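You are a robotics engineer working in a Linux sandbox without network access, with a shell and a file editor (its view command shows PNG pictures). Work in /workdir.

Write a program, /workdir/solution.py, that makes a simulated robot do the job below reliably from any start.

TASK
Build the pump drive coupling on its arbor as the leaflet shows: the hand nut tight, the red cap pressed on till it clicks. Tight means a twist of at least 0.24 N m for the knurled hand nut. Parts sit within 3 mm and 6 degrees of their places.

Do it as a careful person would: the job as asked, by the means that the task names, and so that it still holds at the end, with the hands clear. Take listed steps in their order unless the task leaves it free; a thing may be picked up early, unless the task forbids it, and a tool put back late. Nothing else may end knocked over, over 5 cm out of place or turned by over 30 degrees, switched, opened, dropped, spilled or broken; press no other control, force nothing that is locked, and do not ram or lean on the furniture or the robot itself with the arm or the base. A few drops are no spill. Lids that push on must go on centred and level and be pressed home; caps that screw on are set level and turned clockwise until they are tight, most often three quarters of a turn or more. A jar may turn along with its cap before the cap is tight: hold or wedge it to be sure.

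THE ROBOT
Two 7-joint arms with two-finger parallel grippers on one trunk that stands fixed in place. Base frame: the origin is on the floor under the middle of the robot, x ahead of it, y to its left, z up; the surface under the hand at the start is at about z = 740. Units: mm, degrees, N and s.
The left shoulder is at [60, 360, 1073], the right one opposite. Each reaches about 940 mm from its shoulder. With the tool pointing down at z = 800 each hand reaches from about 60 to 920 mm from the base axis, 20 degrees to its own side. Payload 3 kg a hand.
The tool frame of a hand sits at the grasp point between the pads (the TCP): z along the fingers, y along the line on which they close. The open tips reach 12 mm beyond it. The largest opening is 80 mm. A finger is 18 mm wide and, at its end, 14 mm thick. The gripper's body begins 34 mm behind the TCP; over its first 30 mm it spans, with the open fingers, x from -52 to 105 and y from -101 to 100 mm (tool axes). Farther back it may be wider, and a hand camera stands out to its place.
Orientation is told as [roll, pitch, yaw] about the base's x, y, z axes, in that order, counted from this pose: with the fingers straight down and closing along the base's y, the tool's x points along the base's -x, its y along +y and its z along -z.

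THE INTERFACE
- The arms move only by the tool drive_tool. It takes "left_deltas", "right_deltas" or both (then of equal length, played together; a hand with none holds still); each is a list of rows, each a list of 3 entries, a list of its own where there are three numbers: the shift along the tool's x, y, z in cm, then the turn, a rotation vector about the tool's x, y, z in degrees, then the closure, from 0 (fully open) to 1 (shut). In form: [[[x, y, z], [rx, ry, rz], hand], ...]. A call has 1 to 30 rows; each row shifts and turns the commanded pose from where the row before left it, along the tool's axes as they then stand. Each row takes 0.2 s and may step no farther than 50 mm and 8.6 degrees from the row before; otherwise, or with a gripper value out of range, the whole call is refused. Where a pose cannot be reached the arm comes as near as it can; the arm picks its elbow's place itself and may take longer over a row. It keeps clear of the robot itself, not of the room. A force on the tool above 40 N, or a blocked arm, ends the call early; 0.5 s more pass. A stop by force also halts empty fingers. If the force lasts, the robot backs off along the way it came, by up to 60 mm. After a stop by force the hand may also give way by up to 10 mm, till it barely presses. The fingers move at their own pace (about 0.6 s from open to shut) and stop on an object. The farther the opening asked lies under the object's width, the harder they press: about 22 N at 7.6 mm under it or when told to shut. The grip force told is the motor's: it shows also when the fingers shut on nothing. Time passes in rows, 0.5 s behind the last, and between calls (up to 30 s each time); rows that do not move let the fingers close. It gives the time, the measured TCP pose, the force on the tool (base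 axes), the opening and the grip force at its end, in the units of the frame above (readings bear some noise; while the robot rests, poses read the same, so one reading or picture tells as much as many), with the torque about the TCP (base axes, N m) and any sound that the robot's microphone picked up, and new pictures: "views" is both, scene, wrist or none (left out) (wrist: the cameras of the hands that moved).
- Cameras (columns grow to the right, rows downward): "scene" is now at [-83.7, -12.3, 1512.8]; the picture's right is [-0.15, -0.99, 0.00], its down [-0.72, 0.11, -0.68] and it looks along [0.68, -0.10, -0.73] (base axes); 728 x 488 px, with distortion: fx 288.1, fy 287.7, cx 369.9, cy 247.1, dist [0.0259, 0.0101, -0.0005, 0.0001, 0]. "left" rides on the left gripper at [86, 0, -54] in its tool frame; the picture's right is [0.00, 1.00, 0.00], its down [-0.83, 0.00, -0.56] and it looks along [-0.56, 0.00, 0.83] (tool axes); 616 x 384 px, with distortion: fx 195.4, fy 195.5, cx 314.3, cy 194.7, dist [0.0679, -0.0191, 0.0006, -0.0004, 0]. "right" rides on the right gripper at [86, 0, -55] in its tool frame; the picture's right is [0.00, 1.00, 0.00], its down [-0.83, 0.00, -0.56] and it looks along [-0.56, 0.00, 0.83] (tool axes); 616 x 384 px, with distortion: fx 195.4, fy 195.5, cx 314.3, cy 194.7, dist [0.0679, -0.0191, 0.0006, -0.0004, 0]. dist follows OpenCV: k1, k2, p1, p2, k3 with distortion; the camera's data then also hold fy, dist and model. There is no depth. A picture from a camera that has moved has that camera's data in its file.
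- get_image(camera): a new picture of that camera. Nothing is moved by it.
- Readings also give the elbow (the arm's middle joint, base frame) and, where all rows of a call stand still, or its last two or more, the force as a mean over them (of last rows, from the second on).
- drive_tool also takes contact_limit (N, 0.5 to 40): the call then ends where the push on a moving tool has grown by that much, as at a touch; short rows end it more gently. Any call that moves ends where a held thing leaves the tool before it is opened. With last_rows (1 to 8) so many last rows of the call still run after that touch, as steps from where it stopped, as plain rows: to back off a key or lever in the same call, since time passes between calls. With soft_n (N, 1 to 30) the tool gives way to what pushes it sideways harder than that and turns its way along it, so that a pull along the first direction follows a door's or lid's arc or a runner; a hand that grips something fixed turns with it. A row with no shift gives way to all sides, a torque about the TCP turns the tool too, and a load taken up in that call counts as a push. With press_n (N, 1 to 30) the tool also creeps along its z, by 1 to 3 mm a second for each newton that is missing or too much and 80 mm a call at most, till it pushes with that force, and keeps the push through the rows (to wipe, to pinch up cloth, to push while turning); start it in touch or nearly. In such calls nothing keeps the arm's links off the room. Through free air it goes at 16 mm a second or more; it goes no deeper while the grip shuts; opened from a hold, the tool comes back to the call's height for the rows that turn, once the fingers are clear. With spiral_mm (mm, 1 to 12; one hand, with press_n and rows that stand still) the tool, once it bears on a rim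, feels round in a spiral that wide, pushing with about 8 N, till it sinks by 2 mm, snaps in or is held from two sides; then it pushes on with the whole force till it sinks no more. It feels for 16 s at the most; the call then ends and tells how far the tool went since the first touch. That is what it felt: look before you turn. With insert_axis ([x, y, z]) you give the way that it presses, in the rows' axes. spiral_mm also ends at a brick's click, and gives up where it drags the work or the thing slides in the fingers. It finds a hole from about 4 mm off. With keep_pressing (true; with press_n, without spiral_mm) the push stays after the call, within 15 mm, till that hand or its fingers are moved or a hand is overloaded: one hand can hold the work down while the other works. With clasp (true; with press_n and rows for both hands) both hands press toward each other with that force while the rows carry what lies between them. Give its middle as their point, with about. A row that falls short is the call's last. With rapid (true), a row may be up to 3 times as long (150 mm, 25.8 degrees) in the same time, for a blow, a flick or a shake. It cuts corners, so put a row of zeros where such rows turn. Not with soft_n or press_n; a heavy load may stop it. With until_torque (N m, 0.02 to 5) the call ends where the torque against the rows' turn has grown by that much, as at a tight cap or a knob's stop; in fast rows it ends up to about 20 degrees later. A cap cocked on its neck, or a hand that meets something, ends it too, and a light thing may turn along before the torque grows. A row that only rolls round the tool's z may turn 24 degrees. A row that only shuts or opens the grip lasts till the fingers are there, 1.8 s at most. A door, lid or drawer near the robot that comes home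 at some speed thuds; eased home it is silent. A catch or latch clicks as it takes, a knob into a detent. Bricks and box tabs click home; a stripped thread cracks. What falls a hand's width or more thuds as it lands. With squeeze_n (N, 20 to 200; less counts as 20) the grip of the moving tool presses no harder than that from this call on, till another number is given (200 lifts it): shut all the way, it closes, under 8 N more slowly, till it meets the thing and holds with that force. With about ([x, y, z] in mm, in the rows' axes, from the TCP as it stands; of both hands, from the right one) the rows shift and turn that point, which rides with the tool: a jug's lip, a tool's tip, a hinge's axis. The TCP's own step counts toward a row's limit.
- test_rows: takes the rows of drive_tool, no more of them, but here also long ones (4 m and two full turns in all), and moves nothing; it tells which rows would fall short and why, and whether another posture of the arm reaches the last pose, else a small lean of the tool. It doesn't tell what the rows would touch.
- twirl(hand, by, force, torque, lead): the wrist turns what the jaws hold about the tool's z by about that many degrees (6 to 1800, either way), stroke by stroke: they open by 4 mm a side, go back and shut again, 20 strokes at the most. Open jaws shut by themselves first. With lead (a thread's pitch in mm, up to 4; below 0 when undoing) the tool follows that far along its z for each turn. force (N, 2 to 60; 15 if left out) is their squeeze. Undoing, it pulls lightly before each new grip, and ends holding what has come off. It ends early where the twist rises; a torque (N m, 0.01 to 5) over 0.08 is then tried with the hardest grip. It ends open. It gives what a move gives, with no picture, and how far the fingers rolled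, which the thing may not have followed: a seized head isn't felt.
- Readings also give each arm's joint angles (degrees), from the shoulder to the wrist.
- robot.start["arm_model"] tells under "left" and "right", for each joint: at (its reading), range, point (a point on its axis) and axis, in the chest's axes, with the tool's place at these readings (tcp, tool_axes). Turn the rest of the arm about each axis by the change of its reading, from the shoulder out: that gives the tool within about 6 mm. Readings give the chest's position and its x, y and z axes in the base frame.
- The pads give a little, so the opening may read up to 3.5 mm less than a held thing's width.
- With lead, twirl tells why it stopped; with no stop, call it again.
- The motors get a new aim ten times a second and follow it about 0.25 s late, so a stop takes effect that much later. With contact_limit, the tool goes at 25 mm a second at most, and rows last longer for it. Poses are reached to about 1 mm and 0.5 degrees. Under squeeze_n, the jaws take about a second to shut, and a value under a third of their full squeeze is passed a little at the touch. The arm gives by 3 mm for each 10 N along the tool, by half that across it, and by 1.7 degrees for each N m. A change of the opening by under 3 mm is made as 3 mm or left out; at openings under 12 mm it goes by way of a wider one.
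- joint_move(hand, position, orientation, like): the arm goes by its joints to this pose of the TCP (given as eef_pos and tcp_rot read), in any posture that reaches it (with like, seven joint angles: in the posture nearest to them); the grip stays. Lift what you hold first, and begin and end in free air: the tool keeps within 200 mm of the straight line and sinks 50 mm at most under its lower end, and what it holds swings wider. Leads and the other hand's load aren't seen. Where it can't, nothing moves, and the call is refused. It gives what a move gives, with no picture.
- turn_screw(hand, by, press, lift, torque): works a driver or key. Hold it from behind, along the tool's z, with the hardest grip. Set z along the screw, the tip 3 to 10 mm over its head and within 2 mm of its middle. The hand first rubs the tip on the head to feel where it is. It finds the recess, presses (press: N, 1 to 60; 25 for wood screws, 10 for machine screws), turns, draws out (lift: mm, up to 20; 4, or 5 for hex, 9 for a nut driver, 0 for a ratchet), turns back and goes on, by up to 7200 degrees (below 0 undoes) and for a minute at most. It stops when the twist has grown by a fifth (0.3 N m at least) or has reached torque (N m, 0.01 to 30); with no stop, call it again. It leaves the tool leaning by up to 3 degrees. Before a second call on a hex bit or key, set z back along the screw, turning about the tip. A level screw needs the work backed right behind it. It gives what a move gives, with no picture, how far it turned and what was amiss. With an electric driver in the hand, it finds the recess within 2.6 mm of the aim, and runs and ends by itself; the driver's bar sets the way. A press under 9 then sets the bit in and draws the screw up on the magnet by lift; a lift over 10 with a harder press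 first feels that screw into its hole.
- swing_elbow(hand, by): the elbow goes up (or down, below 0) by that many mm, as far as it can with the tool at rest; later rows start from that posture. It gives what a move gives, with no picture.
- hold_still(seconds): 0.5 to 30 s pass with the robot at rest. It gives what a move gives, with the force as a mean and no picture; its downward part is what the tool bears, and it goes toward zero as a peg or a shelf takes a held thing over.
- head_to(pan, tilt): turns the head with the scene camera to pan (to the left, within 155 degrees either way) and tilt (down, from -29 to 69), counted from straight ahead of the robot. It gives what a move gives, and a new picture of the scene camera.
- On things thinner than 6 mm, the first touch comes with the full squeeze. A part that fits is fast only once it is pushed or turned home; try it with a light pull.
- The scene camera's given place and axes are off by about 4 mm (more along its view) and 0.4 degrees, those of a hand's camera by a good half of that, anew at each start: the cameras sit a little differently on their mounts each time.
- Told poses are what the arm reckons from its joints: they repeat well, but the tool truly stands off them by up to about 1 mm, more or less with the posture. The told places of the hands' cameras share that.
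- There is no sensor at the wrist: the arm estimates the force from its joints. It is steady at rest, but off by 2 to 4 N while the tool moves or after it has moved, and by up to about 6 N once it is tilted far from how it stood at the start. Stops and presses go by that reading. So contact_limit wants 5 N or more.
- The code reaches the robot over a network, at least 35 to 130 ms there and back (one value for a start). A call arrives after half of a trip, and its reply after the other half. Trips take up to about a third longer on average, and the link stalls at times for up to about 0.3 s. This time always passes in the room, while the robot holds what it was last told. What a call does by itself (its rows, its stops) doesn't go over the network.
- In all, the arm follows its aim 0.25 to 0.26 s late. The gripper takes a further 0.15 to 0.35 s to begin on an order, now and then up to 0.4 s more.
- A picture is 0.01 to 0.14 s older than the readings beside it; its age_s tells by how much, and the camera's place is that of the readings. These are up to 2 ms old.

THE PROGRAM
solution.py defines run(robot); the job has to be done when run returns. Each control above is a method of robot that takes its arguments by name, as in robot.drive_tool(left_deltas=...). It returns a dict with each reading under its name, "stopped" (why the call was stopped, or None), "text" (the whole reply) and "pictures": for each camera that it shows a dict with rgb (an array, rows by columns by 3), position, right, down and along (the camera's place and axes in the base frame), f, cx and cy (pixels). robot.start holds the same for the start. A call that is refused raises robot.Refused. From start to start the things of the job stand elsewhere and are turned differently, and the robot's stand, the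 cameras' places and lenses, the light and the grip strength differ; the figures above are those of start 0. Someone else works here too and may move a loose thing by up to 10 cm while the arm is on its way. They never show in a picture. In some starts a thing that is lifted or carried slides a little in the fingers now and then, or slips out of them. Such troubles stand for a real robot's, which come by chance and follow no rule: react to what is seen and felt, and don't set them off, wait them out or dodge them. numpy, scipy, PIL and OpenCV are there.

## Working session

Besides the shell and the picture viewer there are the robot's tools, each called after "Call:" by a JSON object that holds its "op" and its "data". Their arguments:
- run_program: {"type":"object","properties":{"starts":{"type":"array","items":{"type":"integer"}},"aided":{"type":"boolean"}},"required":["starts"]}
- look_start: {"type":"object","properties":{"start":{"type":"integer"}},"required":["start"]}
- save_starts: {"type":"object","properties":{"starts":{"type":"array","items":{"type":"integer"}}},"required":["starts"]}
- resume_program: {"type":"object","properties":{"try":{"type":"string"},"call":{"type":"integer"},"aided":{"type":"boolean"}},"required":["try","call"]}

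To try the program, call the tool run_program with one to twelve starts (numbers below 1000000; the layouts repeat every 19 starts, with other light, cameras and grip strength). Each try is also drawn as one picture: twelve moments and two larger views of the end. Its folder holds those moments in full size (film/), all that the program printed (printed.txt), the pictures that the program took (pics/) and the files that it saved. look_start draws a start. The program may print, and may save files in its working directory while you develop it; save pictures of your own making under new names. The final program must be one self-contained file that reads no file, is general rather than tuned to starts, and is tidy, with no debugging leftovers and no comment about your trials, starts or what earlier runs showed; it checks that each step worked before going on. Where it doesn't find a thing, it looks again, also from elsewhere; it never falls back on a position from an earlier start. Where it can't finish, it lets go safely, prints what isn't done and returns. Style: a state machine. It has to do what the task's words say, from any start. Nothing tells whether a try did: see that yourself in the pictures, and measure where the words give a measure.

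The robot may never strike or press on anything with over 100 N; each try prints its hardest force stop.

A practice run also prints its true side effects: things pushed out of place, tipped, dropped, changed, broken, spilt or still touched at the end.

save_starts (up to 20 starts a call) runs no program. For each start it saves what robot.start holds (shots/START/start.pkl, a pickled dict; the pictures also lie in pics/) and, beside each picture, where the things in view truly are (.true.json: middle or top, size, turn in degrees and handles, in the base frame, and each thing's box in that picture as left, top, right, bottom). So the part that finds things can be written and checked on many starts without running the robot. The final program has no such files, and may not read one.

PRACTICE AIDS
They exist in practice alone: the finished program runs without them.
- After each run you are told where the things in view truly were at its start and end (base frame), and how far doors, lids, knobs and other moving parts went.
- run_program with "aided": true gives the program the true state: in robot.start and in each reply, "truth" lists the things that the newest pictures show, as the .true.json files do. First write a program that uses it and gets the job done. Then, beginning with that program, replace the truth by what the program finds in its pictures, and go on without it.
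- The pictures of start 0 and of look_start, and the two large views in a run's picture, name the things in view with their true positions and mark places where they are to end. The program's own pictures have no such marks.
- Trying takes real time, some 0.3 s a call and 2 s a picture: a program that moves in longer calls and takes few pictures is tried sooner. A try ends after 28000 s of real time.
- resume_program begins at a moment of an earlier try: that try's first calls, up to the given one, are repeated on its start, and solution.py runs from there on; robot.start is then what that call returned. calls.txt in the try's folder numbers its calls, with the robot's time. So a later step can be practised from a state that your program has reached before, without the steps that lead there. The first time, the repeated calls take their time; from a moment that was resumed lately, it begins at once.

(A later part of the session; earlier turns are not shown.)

```bash
cd /workdir; cat dev/p30*.py
```

```text
# ---------------------------------------------------------------- pictures and edge fitting

def ramp(values, zero, one):
    return np.clip((values - zero) / (one - zero), 0, 1)


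class View:
    """A hand camera's picture. mount holds the camera's corrections, white the bench's colour in it."""

    def __init__(self, picture, hand, width, mount=np.zeros(6), white=None):
        self.rgb = picture["rgb"].astype(np.float32)
        self.smooth = cv2.GaussianBlur(self.rgb, (0, 0), 0.6)
        axes = np.array([picture["right"], picture["down"], picture["along"]], float).T
        self.told = Pose(picture["position"], Rotation.from_matrix(axes).as_matrix())
        self.focal = np.array([picture["f"], picture.get("fy", picture["f"])])
        self.centre = np.array([picture["cx"], picture["cy"]])
        self.dist = np.array(picture.get("dist", np.zeros(5)), float)
        self.size = np.array(self.rgb.shape[1::-1])
        self.hand = hand
        self.blockers = [Body(fingers(width + 1) + PALM, hand)]
        self.correct(mount)
        self.white = self.bench_colour() if white is None else white
        self.paints = {}

    def correct(self, mount):
        self.camera = self.told.nudged(mount)
        self.eye = self.camera.p

    def project(self, points, camera=None):
        local = (camera or self.camera).into(points)
        xy = np.clip(local[..., :2] / np.maximum(local[..., 2:], 1.0), -1.75, 1.75)
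        x, y = xy[..., 0], xy[..., 1]
        k1, k2, p1, p2, k3 = self.dist
        r2 = x * x + y * y
        gain = 1 + r2 * (k1 + r2 * (k2 + r2 * k3))
        bent = np.stack([x * gain + 2 * p1 * x * y + p2 * (r2 + 2 * x * x),
                         y * gain + p1 * (r2 + 2 * y * y) + 2 * p2 * x * y], -1)
        return np.where(r2[..., None] < 3.0, bent * self.focal + self.centre, -50.0)

    def inside(self, pixels, border=6):
        return ((pixels >= border) & (pixels < self.size - 1 - border)).all(-1)

    def sees(self, points, bodies=()):
        return self.inside(self.project(points)) & ~hidden(points, self.eye, self.blockers + list(bodies), 1.5)

    def sample(self, image, pixels):
        shape = pixels.shape[:-1]
        flat_pixels = pixels.reshape(-1, 2).astype(np.float32)
        padded = np.vstack([flat_pixels, np.zeros((1024 - len(flat_pixels) % 1024, 2), np.float32)])
        values = cv2.remap(image, padded.reshape(-1, 1024, 2), None, cv2.INTER_LINEAR, borderMode=cv2.BORDER_REPLICATE)
        return values.reshape(-1, *image.shape[2:])[:len(flat_pixels)].reshape(*shape, *image.shape[2:])

    def bench_colour(self):
        spots = grid(np.arange(380, 800, 15), np.arange(-480, 480, 15), BENCH)
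        return np.median(self.sample(self.smooth, self.project(spots[self.sees(spots)])), axis=0)

    def slopes(self):
        """The products xx, xy and yy of the picture's gradients."""
        x, y = (cv2.Sobel(np.log(self.smooth + 20), cv2.CV_32F, *order) / 4 for order in ((1, 0), (0, 1)))
        return cv2.GaussianBlur(np.dstack([(x * x).sum(2), (x * y).sum(2), (y * y).sum(2)]), (0, 0), 0.8)

    def paint(self, name):
        """How well each pixel, taken against the bench's colour, passes for this paint."""
        if name not in self.paints:
            red, green, blue = cv2.split(np.log((self.smooth + 4) / (self.white + 4)).astype(np.float32))
            warm, cool = red - green, blue - green
            tint = cv2.GaussianBlur(cool - warm, (0, 0), 1.0)
            dent = cv2.morphologyEx(green, cv2.MORPH_BLACKHAT, np.ones((27, 27), np.uint8))
            pit = cv2.morphologyEx(red, cv2.MORPH_BLACKHAT, np.ones((11, 11), np.uint8))
            neutral = ramp(np.maximum(np.abs(warm), np.abs(cool)), 0.3, 0.2)
            self.paints = {
                "orange": ramp(warm, 0.3, 0.55) * ramp(cool, -0.15, -0.35),
                "red": ramp(warm, 0.4, 0.7) * ramp(cool, -0.35, -0.2),
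                "dark red": ramp(pit, 0.2, 0.4) * cv2.erode(ramp(warm, 0.4, 0.7), np.ones((5, 5))),
                "brass": ramp(cool, -0.12, -0.3) * ramp(warm, 0.5, 0.3),
                "blue": ramp(tint, 0.45, 0.8),
                "grey": ramp(tint, 0.05, 0.12) * ramp(tint, 0.45, 0.35),
                "slate": ramp(tint, 0.12, 0.22) * ramp(tint, 0.55, 0.4) * ramp(green, 0.1, -0.1),
                "black": neutral * np.maximum(ramp(green, -0.5, -0.9), ramp(dent, 0.25, 0.6)),
                "edges": ramp(np.sqrt(cv2.dilate(self.slopes[..., ::2].sum(2), np.ones((13, 13)))), 0.04, 0.12)}
        return self.paints[name]

    def depths(self, bodies):
        """How far each pixel's sight gets past the hand and the bodies; 0 on the picture's border."""
        coarse = self.size // 4
        pixels = grid(4 * np.arange(coarse[0]) + 1.5, 4 * np.arange(coarse[1]) + 1.5, 0)[:, None, :2].copy()
        lens = np.array([[self.focal[0], 0, self.centre[0]], [0, self.focal[1], self.centre[1]], [0, 0, 1]])
        rays = np.c_[cv2.undistortPoints(pixels, lens, self.dist)[:, 0], np.ones(len(pixels))] @ self.camera.R.T
        ends = self.eye + 1000 * rays / np.linalg.norm(rays, axis=1, keepdims=True)
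        depth = 1000 * sight(ends, self.eye, self.blockers + list(bodies), 1.5).reshape(coarse).T
        depth = cv2.resize(depth.astype(np.float32), tuple(self.size), interpolation=cv2.INTER_NEAREST)
        depth[[0, -1]], depth[:, [0, -1]] = 0, 0
        return depth

    def edge_points(self, solids, pose, bodies=(), spacing=3.0):
        """The model's edge points that are in view (model frame), their pixels and their normals."""
        eye = pose.into(self.eye)
        step = max(1.2, spacing * norm(eye) / self.focal[0])
        points, ways = map(np.vstack, zip(*[solid.outline(eye, step) for solid in solids]))
        keep = ~hidden(points, eye, [Body(solids, Pose(np.zeros(3)))], -0.15) & self.sees(pose.out(points), bodies)
        points, ways = points[keep], ways[keep]
        pixels = self.project(pose.out(points))
        along = self.project(pose.out(points + 0.5 * ways)) - pixels
        along /= np.linalg.norm(along, axis=1, keepdims=True) + 1e-9
        return points, pixels, np.c_[-along[:, 1], along[:, 0]]

    def find_edges(self, pixels, normals, reach):
        """Offset along each normal to the likeliest edge within reach, and that edge's contrast."""
        offsets = np.arange(-np.ceil(reach) - 1, np.ceil(reach) + 1.1, 0.5)
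        tangents = np.c_[normals[:, 1], -normals[:, 0]]
        spots = (pixels[:, None, None] + offsets[None, :, None, None] * normals[:, None, None]
                 + np.array([-1.0, 0.0, 1.0])[None, None, :, None] * tangents[:, None, None])
        profile = self.sample(self.smooth, spots).mean(2)
        slope = np.linalg.norm(profile[:, 2:] - profile[:, :-2], axis=-1)
        slope /= 20 + profile.mean((1, 2))[:, None]
        peak = (slope[:, 1:-1] >= slope[:, 2:]) & (slope[:, 1:-1] > slope[:, :-2])
        rank = peak * np.sqrt(slope[:, 1:-1]) * np.exp(-0.7 * (offsets[2:-2] / reach) ** 2)
        best, rows = rank.argmax(1), np.arange(len(pixels))
        before, at, after = slope[rows, best], slope[rows, best + 1], slope[rows, best + 2]
        fraction = np.clip(0.5 * (after - before) / np.maximum(2 * at - before - after, 1e-6), -0.5, 0.5)
        return offsets[2:-2][best] + 0.5 * fraction, at * peak[rows, best]


class Fit:
    """A fitted pose, the share of the model's edges that the pictures bear out, and their number."""

    def __init__(self, pose, support=0.0, count=0, mount=None):
        self.pose = Pose(pose.p, Rotation.from_matrix(pose.R).as_matrix())
        self.support, self.count, self.mount = support, count, mount

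    @property
    def merit(self):
        """What decides between two readings of the same thing."""
        return self.count * (self.support - 0.4)


def fit_model(views, solids, pose, slack, bodies=(), reaches=(5, 3, 2, 1.5, 1.5), frame=None, mount_slack=None):
    """Moves a model till its edges lie on those of the views.

    slack tells how far it may be off along and about its own axes or those of frame (0: not at all).
    With mount_slack, the corrections of the views' camera are fitted as well.
    """
    slack = np.r_[slack, np.zeros(6) if mount_slack is None else mount_slack].astype(float)
    free = np.flatnonzero(slack)
    values = np.zeros(12)
    support, count = 0.0, 0
    frame = frame or pose

    def moved(trial):
        return frame.nudged(trial[:6]) * frame.inverse() * pose

    def pixels_at(view, points, trial):
        camera = None if mount_slack is None else view.told.nudged(trial[6:])
        return view.project(moved(trial).out(points), camera)

    for reach in reaches:
        slopes, gaps, contrasts = [], [], []
        for view in views:
            if mount_slack is not None:
                view.correct(values[6:])
            points, pixels, normals = view.edge_points(solids, moved(values), bodies)
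            if len(points):
                gap, contrast = view.find_edges(pixels, normals, reach)
                slopes.append(np.stack([((pixels_at(view, points, values + 0.05 * np.eye(12)[k]) - pixels)
                                         * normals).sum(1) / 0.05 for k in free], 1))
                gaps.append(gap)
                contrasts.append(contrast)
        if sum(map(len, gaps)) < 8:
            return Fit(pose)
        slope, gap, contrast = np.vstack(slopes), np.concatenate(gaps), np.concatenate(contrasts)
        trust = np.clip((contrast - 0.02) / 0.10, 0, 1)
        change = np.zeros(len(free))
        for width in (reach, 0.6 * reach, 0.4 * reach, 0.3 * reach):
            weight = trust / (1 + ((gap - slope @ change) / width) ** 2) ** 2
            change = np.linalg.solve((slope.T * weight) @ slope + np.diag(slack[free] ** -2),
                                     (slope.T * weight) @ gap - values[free] / slack[free] ** 2)
        values[free] += change
        support = float(np.mean(ramp(contrast, 0.02, 0.08) * (np.abs(gap - slope @ change) < 0.9)))
        count = len(gap)
    if mount_slack is not None:
        for view in views:
            view.correct(values[6:])
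    return Fit(moved(values), support, count, values[6:])
```

```bash
cd /workdir; cat dev/p40*.py dev/p50*.py
```

```text
# ---------------------------------------------------------------- finding things

class PaintMap:
    """Tells for points in space how much of a paint the views show there."""

    def __init__(self, views, paint, bodies=()):
        self.views, self.bodies = views, bodies
        self.layers = [np.dstack([view.paint(paint), view.depths(bodies)]).astype(np.float32) for view in views]

    def share(self, points):
        total, weights = np.zeros(len(points)), 0.02
        for view, layer in zip(self.views, self.layers):
            paint, depth = view.sample(layer, view.project(points)).T
            distance = np.linalg.norm(points - view.eye, axis=1)
            weight = (distance < depth + 4) * (300 / np.maximum(distance, 300)) ** 2
            total, weights = total + weight * paint, weights + weight
        return total / weights

    def cover(self, kind, places, axes):
        """Those of the places at which the kind's shape covers its paint, and how well it does."""
        total = np.zeros(len(places))
        for done, point in enumerate(kind.inner @ axes.T, 1):
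            total += self.share(places + point)
            keep = total > 0.3 * done - 0.6 * (done > 2) - 0.2 * (kind.period > 0)
            places, total = places[keep], total[keep]
            if not len(places):
                return places, total
        spill = np.mean([self.share(places + point) for point in kind.outer @ axes.T], axis=0)
        return places, total / len(kind.inner) - 0.7 * spill

    def match(self, kind, pose):
        return np.sqrt(self.share(pose.out(kind.inner)).mean())


class CapMap(PaintMap):
    """The same for the cap, whose dark mouth tells from close by which way round it is."""

    def match(self, kind, pose):
        middle, body, wrong = kind.middle(pose), pose.out(kind.solids[0].skin(2, -1.5)), 0
        for view in self.views:
            way = view.eye - middle
            if norm(way) < 240 and view.sees(middle[None], self.bodies)[0]:
                facing = -pose.R[:, 2] @ way / norm(way)
                dark = view.sample(view.paint("dark red"), view.project(body)).max() > 0.5
                wrong += facing < 0.05 if dark else facing > 0.45
        return super().match(kind, pose) * 0.65 ** wrong


class RodMap(PaintMap):
    """The same for a bright rod, which mirrors what is round it and shows only by its edges."""

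    def __init__(self, views, paint, bodies=()):
        super().__init__(views, paint, bodies)
        self.slopes = []
        for view, layer in zip(views, self.layers):
            strange = np.ones(layer.shape[:2], np.float32)
            for body in bodies:
                if body.half.max() < 200:
                    columns, rows = np.round(view.edge_points(body.shape, body.pose)[1]).astype(int).T
                    strange[rows, columns] = 0
            self.slopes.append(view.slopes * cv2.erode(strange, np.ones((5, 5)))[..., None])

    def cover(self, kind, places, axes):
        axis, total = kind.height * axes[:, 2], np.zeros((len(places), 2))
        busy = self.share(places + axis / 2) > 0.5
        for view, layer, slopes in zip(self.views, self.layers, self.slopes):
            seen = np.flatnonzero(busy & view.inside(view.project(places + axis / 2)))
            if len(seen):
                total[seen] += self.edges(view, layer, slopes, places[seen], axis, kind.radius)
        return places, total[:, 0] / (total[:, 1] + 0.25)

    @staticmethod
    def edges(view, layer, slopes, feet, axis, radius):
        """How plain the sides and ends of rods are in one view, times that view's weight, and the weight."""
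        def plainness(pixels, x, y):
            xx, xy, yy = np.moveaxis(view.sample(slopes, pixels), -1, 0)
            across = np.clip(xx * x * x + 2 * xy * x * y + yy * y * y, 0, xx + yy)
            return ramp(np.sqrt(across) - np.sqrt(xx + yy - across), 0.01, 0.1)

        ray = feet + axis / 2 - view.eye
        distance, side = np.linalg.norm(ray, axis=1), np.cross(axis, ray)
        weight = np.linalg.norm(side, axis=1) / (distance * norm(axis)) * (250 / np.maximum(distance, 250)) ** 2
        side *= radius / (np.linalg.norm(side, axis=1, keepdims=True) + 1e-9)
        sides = 1.0
        for line in (feet - side, feet + side):
            start, way = view.project(line), view.project(line + axis) - view.project(line)
            pixels = start + np.array([0.15, 0.4, 0.65, 0.9])[:, None, None] * way
            x, y = way.T / (np.linalg.norm(way, axis=1) + 1e-9)
            sides = sides * plainness(pixels, -y, x).mean(0)
            weight = weight * (distance < view.sample(layer, pixels)[..., 1] + 10).mean(0)
        far = np.cross(side, axis / norm(axis)) * np.sign(ray @ axis)[:, None]
        ends = 0.6 * plainness(view.project(feet + axis + far), x, y) + 0.4 * plainness(view.project(feet - far), x, y)
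        return np.c_[weight * np.cbrt(sides * (ends + 0.05)), weight]

    def match(self, kind, pose):
        near = pose.p + grid([-2, 0, 2], [-2, 0, 2], 0)
        return float(ramp(self.cover(kind, near, pose.R)[1].max(), 0.2, 0.5))


def likely_places(paint_map, kind, spots, rests, count):
    """The poses, out of all rests at all spots, that suit the kind best."""
    found = []
    for rest in rests:
        places, scores = paint_map.cover(kind, spots + rest.p, rest.R)
        found += [(scores[k], Pose(places[k], rest.R)) for k in np.argsort(-scores)[:1000] if scores[k] > 0.15]
    best = []
    for _, pose in sorted(found, key=lambda two: -two[0]):
        if all(norm(kind.middle(pose) - kind.middle(other)) > max(10, 0.6 * kind.radius) for other in best):
            best.append(pose)
            if len(best) == count:
                break
    return best


def lean_of(pose):
    """The angle of a thing's axis, to the nearest right angle."""
    return 90 * int(round(np.degrees(np.arccos(np.clip(pose.R[2, 2], -1, 1))) / 90))


def fit_at_rest(views, kind, pose, bodies=(), shift=5.0, **options):
    """Fits a thing that can only shift and turn on what it rests on."""
    slack = [shift, shift, 0.3, 0, 0, 6.0 * (kind.period > 0 or lean_of(pose) == 90)]
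    return fit_model(views, kind.solids, pose, slack, bodies, frame=Pose(kind.middle(pose)), **options)


def examine(views, kind, pose, bodies=()):
    """Fits a thing near this pose in the four views that show it best, each by itself."""
    counts = [len(np.unique(view.edge_points(kind.solids[:1 + 9 * (kind.period > 0)], pose, bodies)[1] // 4, axis=0))
              for view in views]
    chosen = [views[k] for k in np.argsort(counts)[::-1][:4] if counts[k] >= max(7, 0.55 * max(counts))]
    if not chosen:
        return Fit(pose)
    if kind.period:
        nudges = [[0, 0, 0, 0, 0, yaw] for yaw in range(-40, 50, 10)] if kind.period == 90 else \
                 [[x, y, 0, 0, 0, 0] for x in (-8, 0, 8) for y in (-42, -8, 0, 8, 42)]
        trials = [fit_at_rest(chosen[:1], kind, pose.nudged(nudge), bodies) for nudge in nudges]
        pose = max(trials, key=lambda fit: fit.support).pose
    fits = [fit_at_rest([view], kind, pose, bodies) for view in chosen]
    weights = np.array([fit.support ** 2 * fit.count + 1e-6 for fit in fits])
    changes = [np.r_[pose.into(fit.pose.p), rotvec(pose.R.T @ fit.pose.R)] for fit in fits]
    return Fit(pose.nudged(np.average(changes, axis=0, weights=weights)),
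               np.average([fit.support for fit in fits], weights=[fit.count + 1 for fit in fits]),
               sum(fit.count for fit in fits))


def fit_propped(views, kind, pose, bodies):
    """Fits a thing near this pose that may lean on something."""
    fits = []
    for bearing, angle in [(0, 0), *itertools.product(range(0, 360, 60), (12, 28))]:
        axes = turn(angle * flat(bearing)) @ pose.R
        middle = kind.middle(pose) + (kind.depth(np.degrees(np.arccos(axes[2, 2].clip(-1, 1)))) - kind.depth(lean_of(pose))) * UP
        fits.append(fit_model(views, kind.solids, Pose(middle - kind.height / 2 * axes[:, 2], axes), [4, 4, 4, 8, 8, 8],
                              bodies, (7, 5, 4, 3, 2, 1.5), Pose(middle)))
    fit = examine(views, kind, max(fits, key=lambda fit: fit.count * (fit.support - 0.2)).pose, bodies)
    return Fit(fit.pose, 0.9 * fit.support, fit.count)


def free_spots(area, step, bodies, climb=False):
    """Spots in an area (x0, x1, y0, y1) that the bodies leave free; with climb also those on top of them."""
    spots = grid(np.arange(area[0], area[1], step), np.arange(area[2], area[3], step), BENCH)
    for body, solid in [(body, solid) for body in bodies for solid in body.solids if climb and not lean_of(body.pose)]:
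        tops = body.pose.into(spots) * [1, 1, 0] + solid.z1 * UP
        under = solid.distance(tops) <= 0
        spots[under, 2] = np.maximum(spots[under, 2], body.pose.p[2] + solid.z1)
    for body in bodies:
        spots = spots[body.distance(spots + 6 * UP) > 2 + body.margin]
    return spots


def find(views, kind, spots, rests, bodies=(), tries=3, propped=False):
    """Fits of this kind, the best first. rests: lists of poses on the origin, one for each lean."""
    paint_map = {PIN: RodMap, CAP: CapMap}.get(kind, PaintMap)(views, kind.paint, bodies)
    poses = [pose for alike in rests for pose in likely_places(paint_map, kind, spots, alike, tries)]
    yaws = range(36, 360, 36) if kind is CAP else [] if kind.flips else [180]
    poses += [upright(*kind.middle(pose), yaw) * Pose(pose.p - kind.middle(pose), pose.R)
              for pose in poses if lean_of(pose) == 90 for yaw in yaws]
    fits = [examine(views, kind, pose, bodies) for pose in poses]
    if propped and max((fit.support for fit in fits), default=1) < 0.7:
        fits += [fit_propped(views, kind, fit.pose, bodies) for fit in sorted(fits, key=lambda fit: -fit.support)[:3]]
    for fit in fits:
        fit.support *= paint_map.match(kind, fit.pose)

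    def same(one, other):
        overlap = Body(kind.solids, other).distance(one.out(kind.inner)).min() < 0
        return overlap or lean_of(one) == lean_of(other) and norm(one.p - other.p) < 16

    apart = []
    for fit in sorted(fits, key=lambda fit: -fit.merit):
        if fit.support > 0.2 and not any(same(fit.pose, other.pose) for other in apart):
            apart.append(fit)
    return sorted(apart, key=lambda fit: -fit.support)


def turned(kind, yaws, lean=0):
    return [kind.resting(lean, yaw) for yaw in yaws]


def find_in_hand(view, kind, held, bodies):
    """Fits a held part, which may have slid or swung in the fingers; the fit's pose is in the tool's frame."""
    frame = upright(*view.hand.p, heading(view.hand.R[:, 1]) - 90)

    def trial(x, z, swing):
        start = frame.nudged([x, 0, z, 0, swing, 0]) * frame.inverse() * view.hand * held
        fit = fit_model([view], kind.solids, start, [1.5, 1, 3, 0, 2 if swing else 0.5, 0], bodies, (6, 4, 2, 1.5), frame)
        fit.support *= (1 - 0.02 * abs(x) - 0.003 * (abs(z) + abs(swing))) * min(1, fit.count / 15)
        return fit

    fits = [trial(x, z, 0) for x in (0, -5, 5) for z in range(4, -25, -4)]
    if max(fit.support for fit in fits) < 0.6:
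        fits += [trial(x, z, side * swing) for x in (0, -6, 6) for z in (0, -6, -12, -18)
                 for side in (-1, 1) for swing in (5, 10, 16, 24, 32, 42)]
    best = max(fits, key=lambda fit: fit.support)
    return Fit(view.hand.inverse() * best.pose, best.support, best.count)


def fit_stand(views, washer):
    """The pose of the stand under the washer."""
    views = sorted(views, key=lambda view: norm(view.eye - washer.pose.p))[:4]
    fits = [fit_at_rest(views, STAND, upright(*washer.pose.p[:2], BENCH, yaw), [washer], 1.5, reaches=(3, 2, 1.5))
            for yaw in range(0, 180, 10)]
    return max(fits, key=lambda fit: fit.support).pose


def find_walls(views, middle, bodies):
    """The walls behind and beside the bench: where its colour ends, going out from the middle."""
    paint_map = PaintMap(views, "grey", bodies)
    walls = []
    for bearing, width in ((0, 550), (90, 220), (-90, 220)):
        frame = upright(*middle[:2], BENCH, bearing)
        ranges = np.arange(250, 900, 5)
        grey = np.array([np.percentile(paint_map.share(frame.out(grid([far], np.arange(-width, width, 10), 0))), 65)
                         for far in ranges])
        rise = [grey[k:k + 10].mean() - grey[k - 10:k].mean() for k in range(10, len(ranges) - 10)]
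        if max(rise) > 0.3:
            walls.append(Body([Solid((500, 2000), -100, 1500, (500 + ranges[10 + np.argmax(rise)], 0))], frame, 12))
    return walls


# ---------------------------------------------------------------- the arms

UPPER_ARM, FOREARM = 327.0, 393.0


class Aim:
    """A tool pose as place, yaw and tilt. The yaw counts whole turns, so it tells the wrist's way."""

    def __init__(self, p, yaw, tilt=0.0):
        self.p, self.yaw, self.tilt = np.array(p, float), float(yaw), float(tilt)

    @property
    def pose(self):
        return Pose(self.p, attitude(self.yaw, self.tilt))

    def shifted(self, shift):
        return Aim(self.p + shift, self.yaw, self.tilt)

    def raised(self, height):
        return self.shifted(height * UP)

    def at_height(self, z):
        return self.raised(z - self.p[2])

    def toward(self, other, share):
        return Aim(self.p + share * (other.p - self.p), self.yaw + share * (other.yaw - self.yaw),
                   self.tilt + share * (other.tilt - self.tilt))


class Arm:
    """One arm: keeps track of its commanded pose and turns aims into rows."""

    def __init__(self, robot, name):
        self.robot, self.name = robot, name
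        self.side = 1 if name == "left" else -1
        self.shoulder = np.array([60.0, 360.0 * self.side, 1073.0])
        self.mount, self.white, self.arbor = np.zeros(6), None, None
        self.closure, self.sounds = 0.0, ""
        self.home = Aim([600, 370 * self.side, 1280], 0)
        self.model = robot.start["arm_model"][name]
        self.chest = Pose(robot.start["chest position"], np.transpose(robot.start["chest axes"]))
        self.aim = Aim(np.zeros(3), 0.0)
        self.read(robot.start)
        self.adopt(self.pose)

    def read(self, reply):
        self.reply = reply  # DBG
        self.pose = Pose(reply[self.name + "_eef_pos"],
                         Rotation.from_euler("xyz", reply[self.name + "_tcp_rot"], degrees=True).as_matrix()
                         @ FINGERS_DOWN)
        self.force = np.array(reply[self.name + "_ft_force"], float)
        self.torque = np.array(reply[self.name + "_ft_torque"], float)
        self.width = float(reply[self.name + "_width"])
        self.squeeze = float(reply[self.name + "_finger_force"])
        self.joints = np.array(reply[self.name + "_joint angles"], float)
        self.sounds += str(reply.get("heard") or "")
        return reply

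    def adopt(self, pose):
        """Takes this as the commanded pose."""
        self.command = pose
        yaw = self.aim.yaw + wrap(heading(pose.R[:, 1]) - 90 - self.aim.yaw)
        tilt = np.degrees(np.arctan2(-pose.R[:, 2] @ flat(yaw), -pose.R[2, 2]))
        self.aim = Aim(pose.p, yaw, tilt)
        self.doubt = 1.0

    def plan_rows(self, aims, step):
        poses, start = [], self.aim
        for aim in aims:
            swing = np.hypot(aim.yaw - start.yaw, aim.tilt - start.tilt)
            count = int(np.ceil(max(norm(aim.p - start.p) / step, swing / 7.4, 1e-6 * (aim is aims[-1]))))
            shares = np.arange(1, count + 1) / count
            if step > 20 and norm(aim.p - start.p) > 20:
                shares = np.r_[0.4 / count, shares[:-1], 1 - 0.3 / count, 1]
            poses += [start.toward(aim, share) for share in shares]
            start = aim
        return poses

    def row(self, start, end):
        return [(start.into(end.p) / 10).tolist(), rotvec(start.R.T @ end.R).tolist(), float(self.closure)]

    def drive(self, rows, **options):
        return self.read(self.robot.drive_tool(**{self.name + "_deltas": rows}, **options))

    def still(self, count):
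        return [self.row(self.command, self.command)] * count

    def move(self, *aims, step=44.0, rest=0, free=True, **options):
        """Goes through the aims; gives the reason why it didn't get there, or None. free: nothing pushes the hand."""
        askew = rotvec(self.command.R.T @ self.aim.pose.R)
        if norm(askew) > 1:
            count = int(norm(askew) // 8) + 1
            self.drive([[[0.0, 0.0, 0.0], (askew / count).tolist(), float(self.closure)]] * count)
            self.command = Pose(self.command.p, self.aim.pose.R)
        waypoints = self.plan_rows(aims, step) + [aims[-1]] * rest
        for first in range(0, len(waypoints), 30):
            batch = waypoints[first:first + 30]
            poses = [self.command] + [aim.pose for aim in batch]
            stopped = self.drive([self.row(a, b) for a, b in zip(poses, poses[1:])], **options)["stopped"]
            if not stopped and self.distance(batch[-1]) > 9:
                stopped = "the arm fell short"
                note('  SHORT', self.pose.p - batch[-1].p, self.distance(batch[-1]))  # DBG
            if stopped:
                self.aim = min(batch, key=self.distance)
                self.adopt(Pose(self.pose.p, self.aim.pose.R) if "row's line" in stopped else self.pose)
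                return stopped
            self.doubt += 0.01 + (0.0006 * norm(poses[-1].p - poses[0].p)) ** 2
            self.aim, self.command = batch[-1], poses[-1]
        if free:
            self.doubt += self.distance(self.aim) > 4
            if self.distance(self.aim) > 4: note('  off', self.pose.p - self.aim.p, self.distance(self.aim))  # DBG
            gain = self.doubt / (self.doubt + 0.12)
            self.doubt *= 1 - gain
            self.command = Pose(self.command.p + gain * (self.pose.p - self.command.p),
                                turn(0.6 * gain * rotvec(self.pose.R @ self.command.R.T)) @ self.command.R)
        return None

    def distance(self, aim):
        """How far the hand is from an aim, in mm and degrees together."""
        return norm(aim.p - self.pose.p) + norm(rotvec(aim.pose.R.T @ self.pose.R))

    def reaches(self, aims):
        """Asks the robot whether the arm can follow these aims."""
        steps, start = [], self.aim
        for aim in aims:
            count = int(abs(aim.yaw - start.yaw) // 45) + 1
            steps += [start.toward(aim, (k + 1) / count).pose for k in range(count)]
            start = aim
        rows = [self.row(a, b) for a, b in zip([self.command] + steps, steps)]
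        try:
            return "every row is in reach" in self.robot.test_rows(**{self.name + "_deltas": rows})["text"]
        except self.robot.Refused:
            return False

    def elbow_path(self, aims):
        """Where the elbow's two joints pass on the way through the aims, if the joints move as little as they can."""
        model, joints, path = self.model, self.joints, []
        for aim in self.plan_rows(aims, 60.0):
            link, points, axes = self.chest, [], []
            for point, axis, angle in zip(model["point"], model["axis"], joints - model["at"]):
                points.append(link.out(point))
                axes.append(link.R @ axis)
                rotation = turn(angle * np.array(axis))
                link = link * Pose(point - rotation @ point, rotation)
            tool = link * Pose(model["tcp"], np.transpose(model["tool_axes"]))
            slopes = np.vstack([np.cross(axes, tool.p - points).T / 1000, np.transpose(axes)])
            error = np.r_[np.degrees(aim.p - tool.p) / 1000, rotvec(aim.pose.R @ tool.R.T)]
            joints = joints + slopes.T @ np.linalg.solve(slopes @ slopes.T + 1e-4 * np.eye(6), error)
            path += points[2:4]

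    def untwist(self):
        """Takes out the twist that the upper arm gathers on its ways; the hand is high up, with no yaw or tilt."""
        for _ in range(4):
            if abs(self.joints[2]) > 24:
                like = self.joints + self.joints[2] * np.array([1, 0, -1, 0, 0, 0, 0])
                self.read(self.robot.joint_move(hand=self.name, position=self.aim.p.tolist(),
                                                orientation=[0.0, 0.0, 0.0], like=like.tolist()))
                self.aim = Aim(self.aim.p, 0)
                self.adopt(self.pose)
                note('  untwist', self.joints)  # DBG

    def open_to(self, width, rest=0, **options):
        self.closure = float(np.clip(1 - width / 80.0, 0, 1))
        return self.drive(self.still(1 + rest), **options)

    def press(self, force, **options):
        """Pushes straight down with this force."""
        self.drive(self.still(5), press_n=force, insert_axis=(self.command.R.T @ -UP).tolist(), **options)
        self.adopt(self.pose)

    def look(self):
        reply = self.robot.get_image(camera=self.name)
        view = View(reply["pictures"][self.name], self.pose, self.width, self.mount, self.white)
        self.white = view.white
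        return view

    def wrist(self, aim):
        """The frame of the wrist's bend at this aim, with z along its axis."""
        axis = aim.pose.R[:, 2]
        inward = (self.shoulder - aim.p) * [1, 1, 0]
        inward -= axis * (inward @ axis)
        inward /= norm(inward)
        across = axis[[1, 2, 0]] * inward[[2, 0, 1]] - axis[[2, 0, 1]] * inward[[1, 2, 0]]
        return Pose(aim.p - 207 * axis + 88 * inward, np.array([axis, inward, across]).T)

    def easy_yaw(self, spot):
        """The yaw at this spot that leaves the wrist as much turn one way as the other."""
        return heading(spot - self.shoulder) - 45 * self.side

    def kink(self, aim):
        """The cost of a wrist that is straight or bent backward, where the arm would swing its elbow wide."""
        reach = self.wrist(aim).p - self.shoulder
        span = norm(reach)
        dip = np.arccos(min(1.0, (span ** 2 + FOREARM ** 2 - UPPER_ARM ** 2) / (2 * span * FOREARM)))
        cosine, sine, _ = flat(np.degrees(dip - np.arcsin(reach[2] / span)) + 12)
        ahead, aside, up = attitude(aim.yaw - heading(reach), aim.tilt)[:, 2]
        inward = -sine * ahead - cosine * up
        return 100 * max(0.0, 0.27 - np.hypot(max(inward, 0), aside)) + 30 * max(0.0, 0.25 - inward)

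    def strain(self, aim):
        """How awkward an aim is for this arm: endless where it is out of reach."""
        stretch = norm(self.wrist(aim).p - self.shoulder)
        roll = abs(aim.yaw - self.easy_yaw(aim.p))
        if not 220 < stretch < UPPER_ARM + FOREARM - 2.5 or roll > 162:
            return np.inf
        return ((roll / 100) ** 4 + max(0.0, stretch - 640) / 12 + max(0.0, 100 - self.side * aim.p[1]) / 150
                + self.kink(aim))
```

```bash
cd /workdir; cat dev/p60*.py; cat dev/dbg.py
```

```text
# ---------------------------------------------------------------- planning

TRAVEL = 930.0
HAND = np.vstack([solid.skin(8) for solid in (
    Solid((23, 102), -60, -34), Solid((27, 102), -80, -60), Solid((32, 102), -105, -80),
    Solid((13.5, 14), -88, -48, (-38.5, 0)), Solid((15, 22), -75, -34, (90, 0)),
    Solid((25, 8), -80, -68, (55, 0)))] + [Solid(55, -280, -105).skin(20)])
WRIST = Solid(58, -130, 130).skin(25)
EYE = np.array([86.0, 0.0, -54.0])
ELBOW_ROOM = 80.0
DETOUR = 40.0


class Thing(Body):
    """Something that was found on the bench or put on the arbor.

    studied: it needs no closer look; suspect: it did not go on as it was, so it has to be set down and looked at.
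    """

    def __init__(self, kind, pose, support=1.0, margin=2.0, studied=False, suspect=False):
        super().__init__(kind.solids, pose, margin)
        self.kind, self.support, self.studied, self.suspect = kind, support, studied, suspect

    @property
    def lean(self):
        return lean_of(self.pose)

    @property
    def centre(self):
        return self.kind.middle(self.pose)

    def askew(self):
        """The small turn, in radians, by which it is off standing or lying level."""
        x, y, z = self.pose.R[:, 2]
        return np.array([y, -x, 0]) * z / np.hypot(x, y) if abs(z) < 0.707 else np.array([-y, x, 0]) * np.sign(z)


def finger_depth(tilt):
    """How far the fingers reach below the TCP."""
    return 12 * np.cos(np.radians(tilt)) + 9 * abs(np.sin(np.radians(tilt)))


@functools.lru_cache(maxsize=None)
def finger_points(widths):
    return np.vstack([solid.skin(7) for width in widths for solid in fingers(width)])


def room_at(arm, aim, widths, bodies):
    """The room that the hand and wrist have at this aim, with the fingers at these openings."""
    pose, wrist = aim.pose, arm.wrist(aim)
    points = np.vstack([pose.out(HAND), wrist.out(WRIST)])
    return min(points[:, 2].min() - BENCH - 4,
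               clearance(np.vstack([points, pose.out(finger_points(widths))]), bodies))


def room_above(arm, aim, widths, bodies):
    """The least room on the straight way down to this aim."""
    room = room_at(arm, aim, widths, bodies)
    for rise in (30, 70, 120):
        if room > 0 and aim.p[2] + rise < TRAVEL + 20:
            room = min(room, room_at(arm, aim.raised(rise), widths, bodies))
    return room


def crowding(room):
    return np.inf if room <= 0 else 30 / (room + 1.5) - 30 / 21.5


def route(arm, start, end, bodies):
    """Aims that lead from start to end past the tall bodies; where needed, the hand draws back or levels to turn."""
    def gates(aim):
        inward = np.r_[420, 200 * arm.side, aim.p[2]] - aim.p
        drawn = [(0, aim)] + [(pull, aim.shifted(min(pull, norm(way)) * way / (norm(way) + 1e-6)))
                              for pull in (70, 150, 280) for way in (inward, inward * [1, 0, 0])]
        return drawn + [(pull + 40, Aim(gate.p, gate.yaw)) for pull, gate in drawn[:5:2] if abs(aim.tilt) > 20]

    def leg_is_clear(a, b):
        count = int(max(norm(b.p - a.p) / 30, abs(b.yaw - a.yaw) / 15, abs(b.tilt - a.tilt) / 15)) + 1
        steps = [a.toward(b, k / count) for k in range(1, count + (b not in (start, end)))]
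        return all(arm.strain(aim) < np.inf and arm.kink(aim) < most_kink and room_at(arm, aim, (80,), bodies) > 0
                   for aim in steps)

    for most_kink in (max(arm.kink(start), arm.kink(end)) + 10, np.inf):
        firsts = [(pull, gate) for pull, gate in gates(start) if not pull or leg_is_clear(start, gate)]
        lasts = [(pull, gate) for pull, gate in gates(end) if not pull or leg_is_clear(end, gate)]
        for (early, first), (late, last) in sorted(itertools.product(firsts, lasts), key=lambda two: two[0][0] + two[1][0]):
            if leg_is_clear(first, last):
                return [first] * (early > 0) + [last] * (late > 0) + [end]
    return None


def centred(held, kind):
    """A part's pose in the tool's frame, square between the pads as they set it, and foot first if it flips."""
    axis = held.R[:, 2]
    square = turn(np.degrees(np.cross(axis, axis * [1, 0, 1]))) @ held.R
    held = Pose(kind.middle(held) * [1, 0, 1] - kind.height / 2 * square[:, 2], square)
    return kind.reversed(held) if kind.flips and axis[2] > 0 else held


class Grasp:
    """A way to take a part: the arm, the hand's yaw and tilt, and how wide the jaws open.

    tip: how high above the part's underside the fingers end; along: how far from the middle of a lying part.
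    aside: how far the part is off the middle of the jaws, which then draw it in; back: how far the hand stands back.
    """

    def __init__(self, arm, part, yaw, tilt, opening, tip, along=0.0, aside=0.0, back=0.0):
        self.arm, self.part, self.yaw, self.tilt = arm, part, yaw, tilt
        self.opening, self.tip, self.along, self.aside, self.back = opening, tip, along, aside, back

    @property
    def aim(self):
        part, axis, (cosine, sine, _) = self.part, self.part.pose.R[:, 2], flat(self.tilt)
        yaw = self.yaw + (wrap(heading(axis) - self.yaw, 180) if part.lean == 90 else 0)
        rise = self.tip + finger_depth(self.tilt) - part.kind.depth(part.lean)
        behind = np.sign(sine) * max(0.0, 12 * abs(sine) - 9 * cosine) + self.back
        x, y, z = rise * UP + behind * flat(yaw) + self.aside * flat(yaw + 90)
        a, b, _ = part.askew()
        return Aim(part.centre + self.along * axis + [x + b * z, y - a * z, z + a * y - b * x],
                   yaw, self.tilt + np.degrees(flat(yaw + 90) @ [a, b, 0]))

    @property
    def held(self):
        """The part's pose in the tool's frame."""
        return centred(self.aim.pose.inverse() * self.part.pose, self.part.kind)

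    def room(self, bodies):
        grip = self.part.kind.grip
        widths = (grip, (grip + self.opening) / 2, self.opening) if self.aside else (grip, self.opening)
        return room_above(self.arm, self.aim, widths, bodies)


def grasps(arms, part, fine):
    """The grasps of a part that are in reach, each with its cost; fine adds those for tight corners."""
    kind = part.kind
    if part.lean == 90:
        yaws = wrap(heading(part.pose.R[:, 2])) + np.array([-360, -180, 0, 180, 360])
        holds = [(10 * abs(share) + 10 * k, tip, share * kind.height, 0) for share in (0, -0.2, 0.2, -0.35, 0.35)
                 for k, tip in enumerate((1.5, 0.6 * kind.radius))]
    else:
        yaws = range(-270, 271, 5 if fine else 10)
        floor = BENCH + 0.5 - part.centre[2] + kind.height / 2
        holds = [(7 * k + 2 * back, tip, 0, back) for k, tip in enumerate(kind.tips) if tip > floor
                 for back in (0, 4)[:1 + fine]]
    tilts = (-22, -8, 8, 22, 38, 45, 49, 53) if fine else (-15, 0, 15, 30, 45, 52)
    jaws = [(0, 22, 0), (4, 12, 0)] + fine * [(10, 8, 0), (12, 32, -11), (12, 32, 11), (16, 58, -24), (16, 58, 24)]
    for tilt, arm, yaw, (hold_cost, tip, along, back) in itertools.product(tilts, arms, yaws, holds):
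        aim = Grasp(arm, part, yaw, tilt, 0, tip, along, 0, back).aim
        skew = abs(part.pose.R[:, 2] @ flat(aim.yaw + 90)) * kind.radius
        cost = hold_cost + 0.16 * abs(tilt) + 7 * (tilt < 0) + 4 * (tilt > 50) + skew ** 2 + arm.strain(aim)
        if cost < np.inf and skew < 6 and arm.strain(aim.at_height(TRAVEL)) < np.inf:
            for jaw_cost, spare, aside in jaws:
                if kind.grip + spare <= 81:
                    yield cost + jaw_cost, Grasp(arm, part, yaw, tilt, min(kind.grip + spare, 80), tip, along, aside, back)


class Put:
    """A way to set a held part on a place: the hand's yaw, how far above the place it lets go, and the part's lean."""

    def __init__(self, place, yaw, drop=0.0, lean=0.0):
        self.place, self.yaw, self.drop, self.lean = place, yaw, drop, lean

    def aim(self, held, rise=0.0):
        """The aim at which the part's foot is so far above its place."""
        tilt = np.degrees(np.arctan2(held.R[0, 2], -held.R[2, 2]))
        tilt -= np.sign(tilt) * self.lean
        return Aim(self.place.p + rise * UP - attitude(self.yaw, tilt) @ held.p, self.yaw, tilt)


def put_room(arm, kind, held, put, bodies):
    return room_above(arm, put.aim(held, put.drop), (kind.grip + 10,), bodies)


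def ranked_puts(arm, kind, held, places, bodies):
    """Yields the ways to set a held part on one of its places, with their costs. Far places are filled first."""
    def options():
        for place in places:
            level = Put(place, 0.0).aim(held).pose * held
            first = (place.yaw - level.yaw) % kind.period if kind.period else 0
            for yaw in np.arange(first - 270, 271, kind.period or 15):
                cost = 0.2 * (max(other.p[0] for other in places) - place.p[0]) + arm.strain(Put(place, yaw).aim(held))
                for drop in np.unique(np.round(kind.fall * np.array([0, 0.5, 1]))):
                    yield cost + 0.25 * drop, Put(place, yaw, drop)

    def blindness(put):
        hover = put.aim(held, kind.hover).pose
        watched = np.vstack([(hover * held).out(kind.inner), put.place.out(kind.inner * [1, 1, 0] + kind.height * UP)])
        near = [body for body in bodies if body.distance(put.place.p[None])[0] < 40]
        return 12 * hidden(watched, hover.out(EYE), near, 2.0).mean()

    if abs(Put(places[0], 0.0).aim(held).tilt) < 58:
        yield from cheapest_first(options(), lambda put: crowding(put_room(arm, kind, held, put, bodies)), blindness)


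def bench_put(kind, held, lean, spot, yaw):
    """The way to set a held part on the bench so that it settles a quarter turn nearer to upright, or else as it lay."""
    tipping = np.degrees(np.arctan2(kind.radius, kind.height / 2))
    nearer = lean - 90 + np.array([0, 0.3, 0.55]) * (tipping if lean == 90 else 90 - tipping)
    for angle in [*nearer[nearer >= 0], lean]:
        put = Put(Pose(spot + (kind.depth(angle) - flat(angle)[0] * kind.height / 2) * UP), yaw, lean=angle)
        aim = put.aim(held)
        lowest = min(aim.pose.out(HAND)[:, 2].min() - 4.5, aim.p[2] - finger_depth(aim.tilt) - 1)
        put.drop = max(0.0, BENCH - lowest)
        if put.drop < 4:
            break
    return put


def ranked_grasps(arms, parts, places, bodies):
    """Yields the grasps of like parts with their costs, which count what it takes to get the part home from there."""
    kind, known = parts[0].kind, {}
    rest = [body for body in bodies if body not in parts]

    def onward(grasp):
        held = grasp.held
        key = grasp.arm, *np.round(held.p), *np.round(held.R[:, 0 if kind.period else 2], 2)
        if key not in known:
            lean = grasp.part.lean
            by_bench = DETOUR * (2 if 0 < lean == bench_put(kind, held, lean, BENCH * UP, 0).lean else 1)
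            known[key] = min(next(ranked_puts(grasp.arm, kind, held, places, rest), [np.inf])[0], by_bench)
        return known[key]

    def tightness(grasp):
        return crowding(grasp.room([body for body in bodies if body is not grasp.part]))

    def tier(fine):
        if fine:
            yield DETOUR, None
        options = ((cost + DETOUR * fine + 40 * max(0.0, 0.6 - part.support), grasp)
                   for part in parts for cost, grasp in grasps(arms, part, fine))
        yield from cheapest_first(options, onward, tightness)

    return (two for two in heapq.merge(tier(False), tier(True), key=lambda two: two[0]) if two[1])
import pickle,builtins
def log(*a): builtins.print(*a,file=open('log.txt','a'))
np.set_printoptions(precision=2,suppress=True,linewidth=200)
NM={'square-bore drive hub':'drive hub','spacer collar':'collar','drive pin':'pin','coupling bush':'bush','pump-side hub':'pump hub','thrust washer':'washer','knurled hand nut':'nut','thread guard cap':'cap'}
class Spy:
    def __init__(s,r): s._r=r; s.n=0; s.start=r.start; s.Refused=r.Refused; s.last=r.start; s.tag=''; s.note={}; s.seen={}
    def __getattr__(s,k):
        f=getattr(s._r,k)
        def g(**a):
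            r=f(**a); s.n+=1
            if k=='get_image':
                pickle.dump(dict(pic=r['pictures'][a['camera']],last={x:y for x,y in s.last.items() if x!='pictures'},truth=r.get('truth'),h=a['camera'],**s.note),open(f"v{s.n:03d}_{a['camera'][0]}_{s.tag}.pkl",'wb'))
                log(f'   pic {s.n}')
                s.truth=r.get('truth')
                for t in s.truth or []: s.seen[t['name'],tuple(t['centre'])]=t
            elif k=='test_rows':
                if 'every row is in reach' not in r['text']: log('   TEST',r['text'][:150].replace('would fall short',''))
            else:
                s.last=r
                if 'thud' in r['text'] or 'left the tool' in r['text']: s.seen={}; log('   DROP at',r['left_eef_pos'],r['right_eef_pos'])
                extra=[l for l in r['text'].split('\n') if not l.startswith(('left','right','chest','head','time_s','truth','stops so far'))]
                if extra: log(f'   [{s.n}]',' | '.join(extra)[:330].replace('the force on the tool','F').replace("the commanded pose now lies on the row's line, as far along as the tool got",'..'))
            return r
        return g
def show(a,tag=''):
    print(f'[{a.robot.n}]',tag,a.pose.p,'rot',rotvec(a.pose.R@a.aim.pose.R.T),'F',a.force,'T',a.torque,'w',a.width,a.reply[a.name+'_finger_force'])

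NM.update({'pin rack':'pin rack','washer stand':'washer stand','coupling leaflet':'leaflet'})
def note(*a):
    log(*[np.round(x,2) if isinstance(x,(float,np.ndarray)) else x for x in a])
def dbg_truth(job,pose,kind=None):
    kind=kind or job.kind; T=[t for t in getattr(job.robot,'truth',None) or [] if NM.get(t['name'])==kind.name]
    if not T: return ''
    c=pose.out([0,0,kind.height/2]); t=min(T,key=lambda t:norm(t['centre']-c))
    return f"err {np.round(c-t['centre'],1)} tilt {t['tilt']}"+(f" yaw {wrap(pose.yaw-t['yaw']-90,kind.period):.1f}" if kind.period else '')
def dbg_stock(job):
    keep=getattr(job.robot,'truth',None); job.robot.truth=list(job.robot.seen.values())
    for t in job.tall[:1]+job.holders+job.loose: note('   stock',t.kind.name,t.pose.p,round(t.pose.yaw),t.support,dbg_truth(job,t.pose,t.kind))
    for t in job.robot.truth:
        if t['tilt']>5: note('   TILTED',t)
    job.robot.seen={}; job.robot.truth=keep
```

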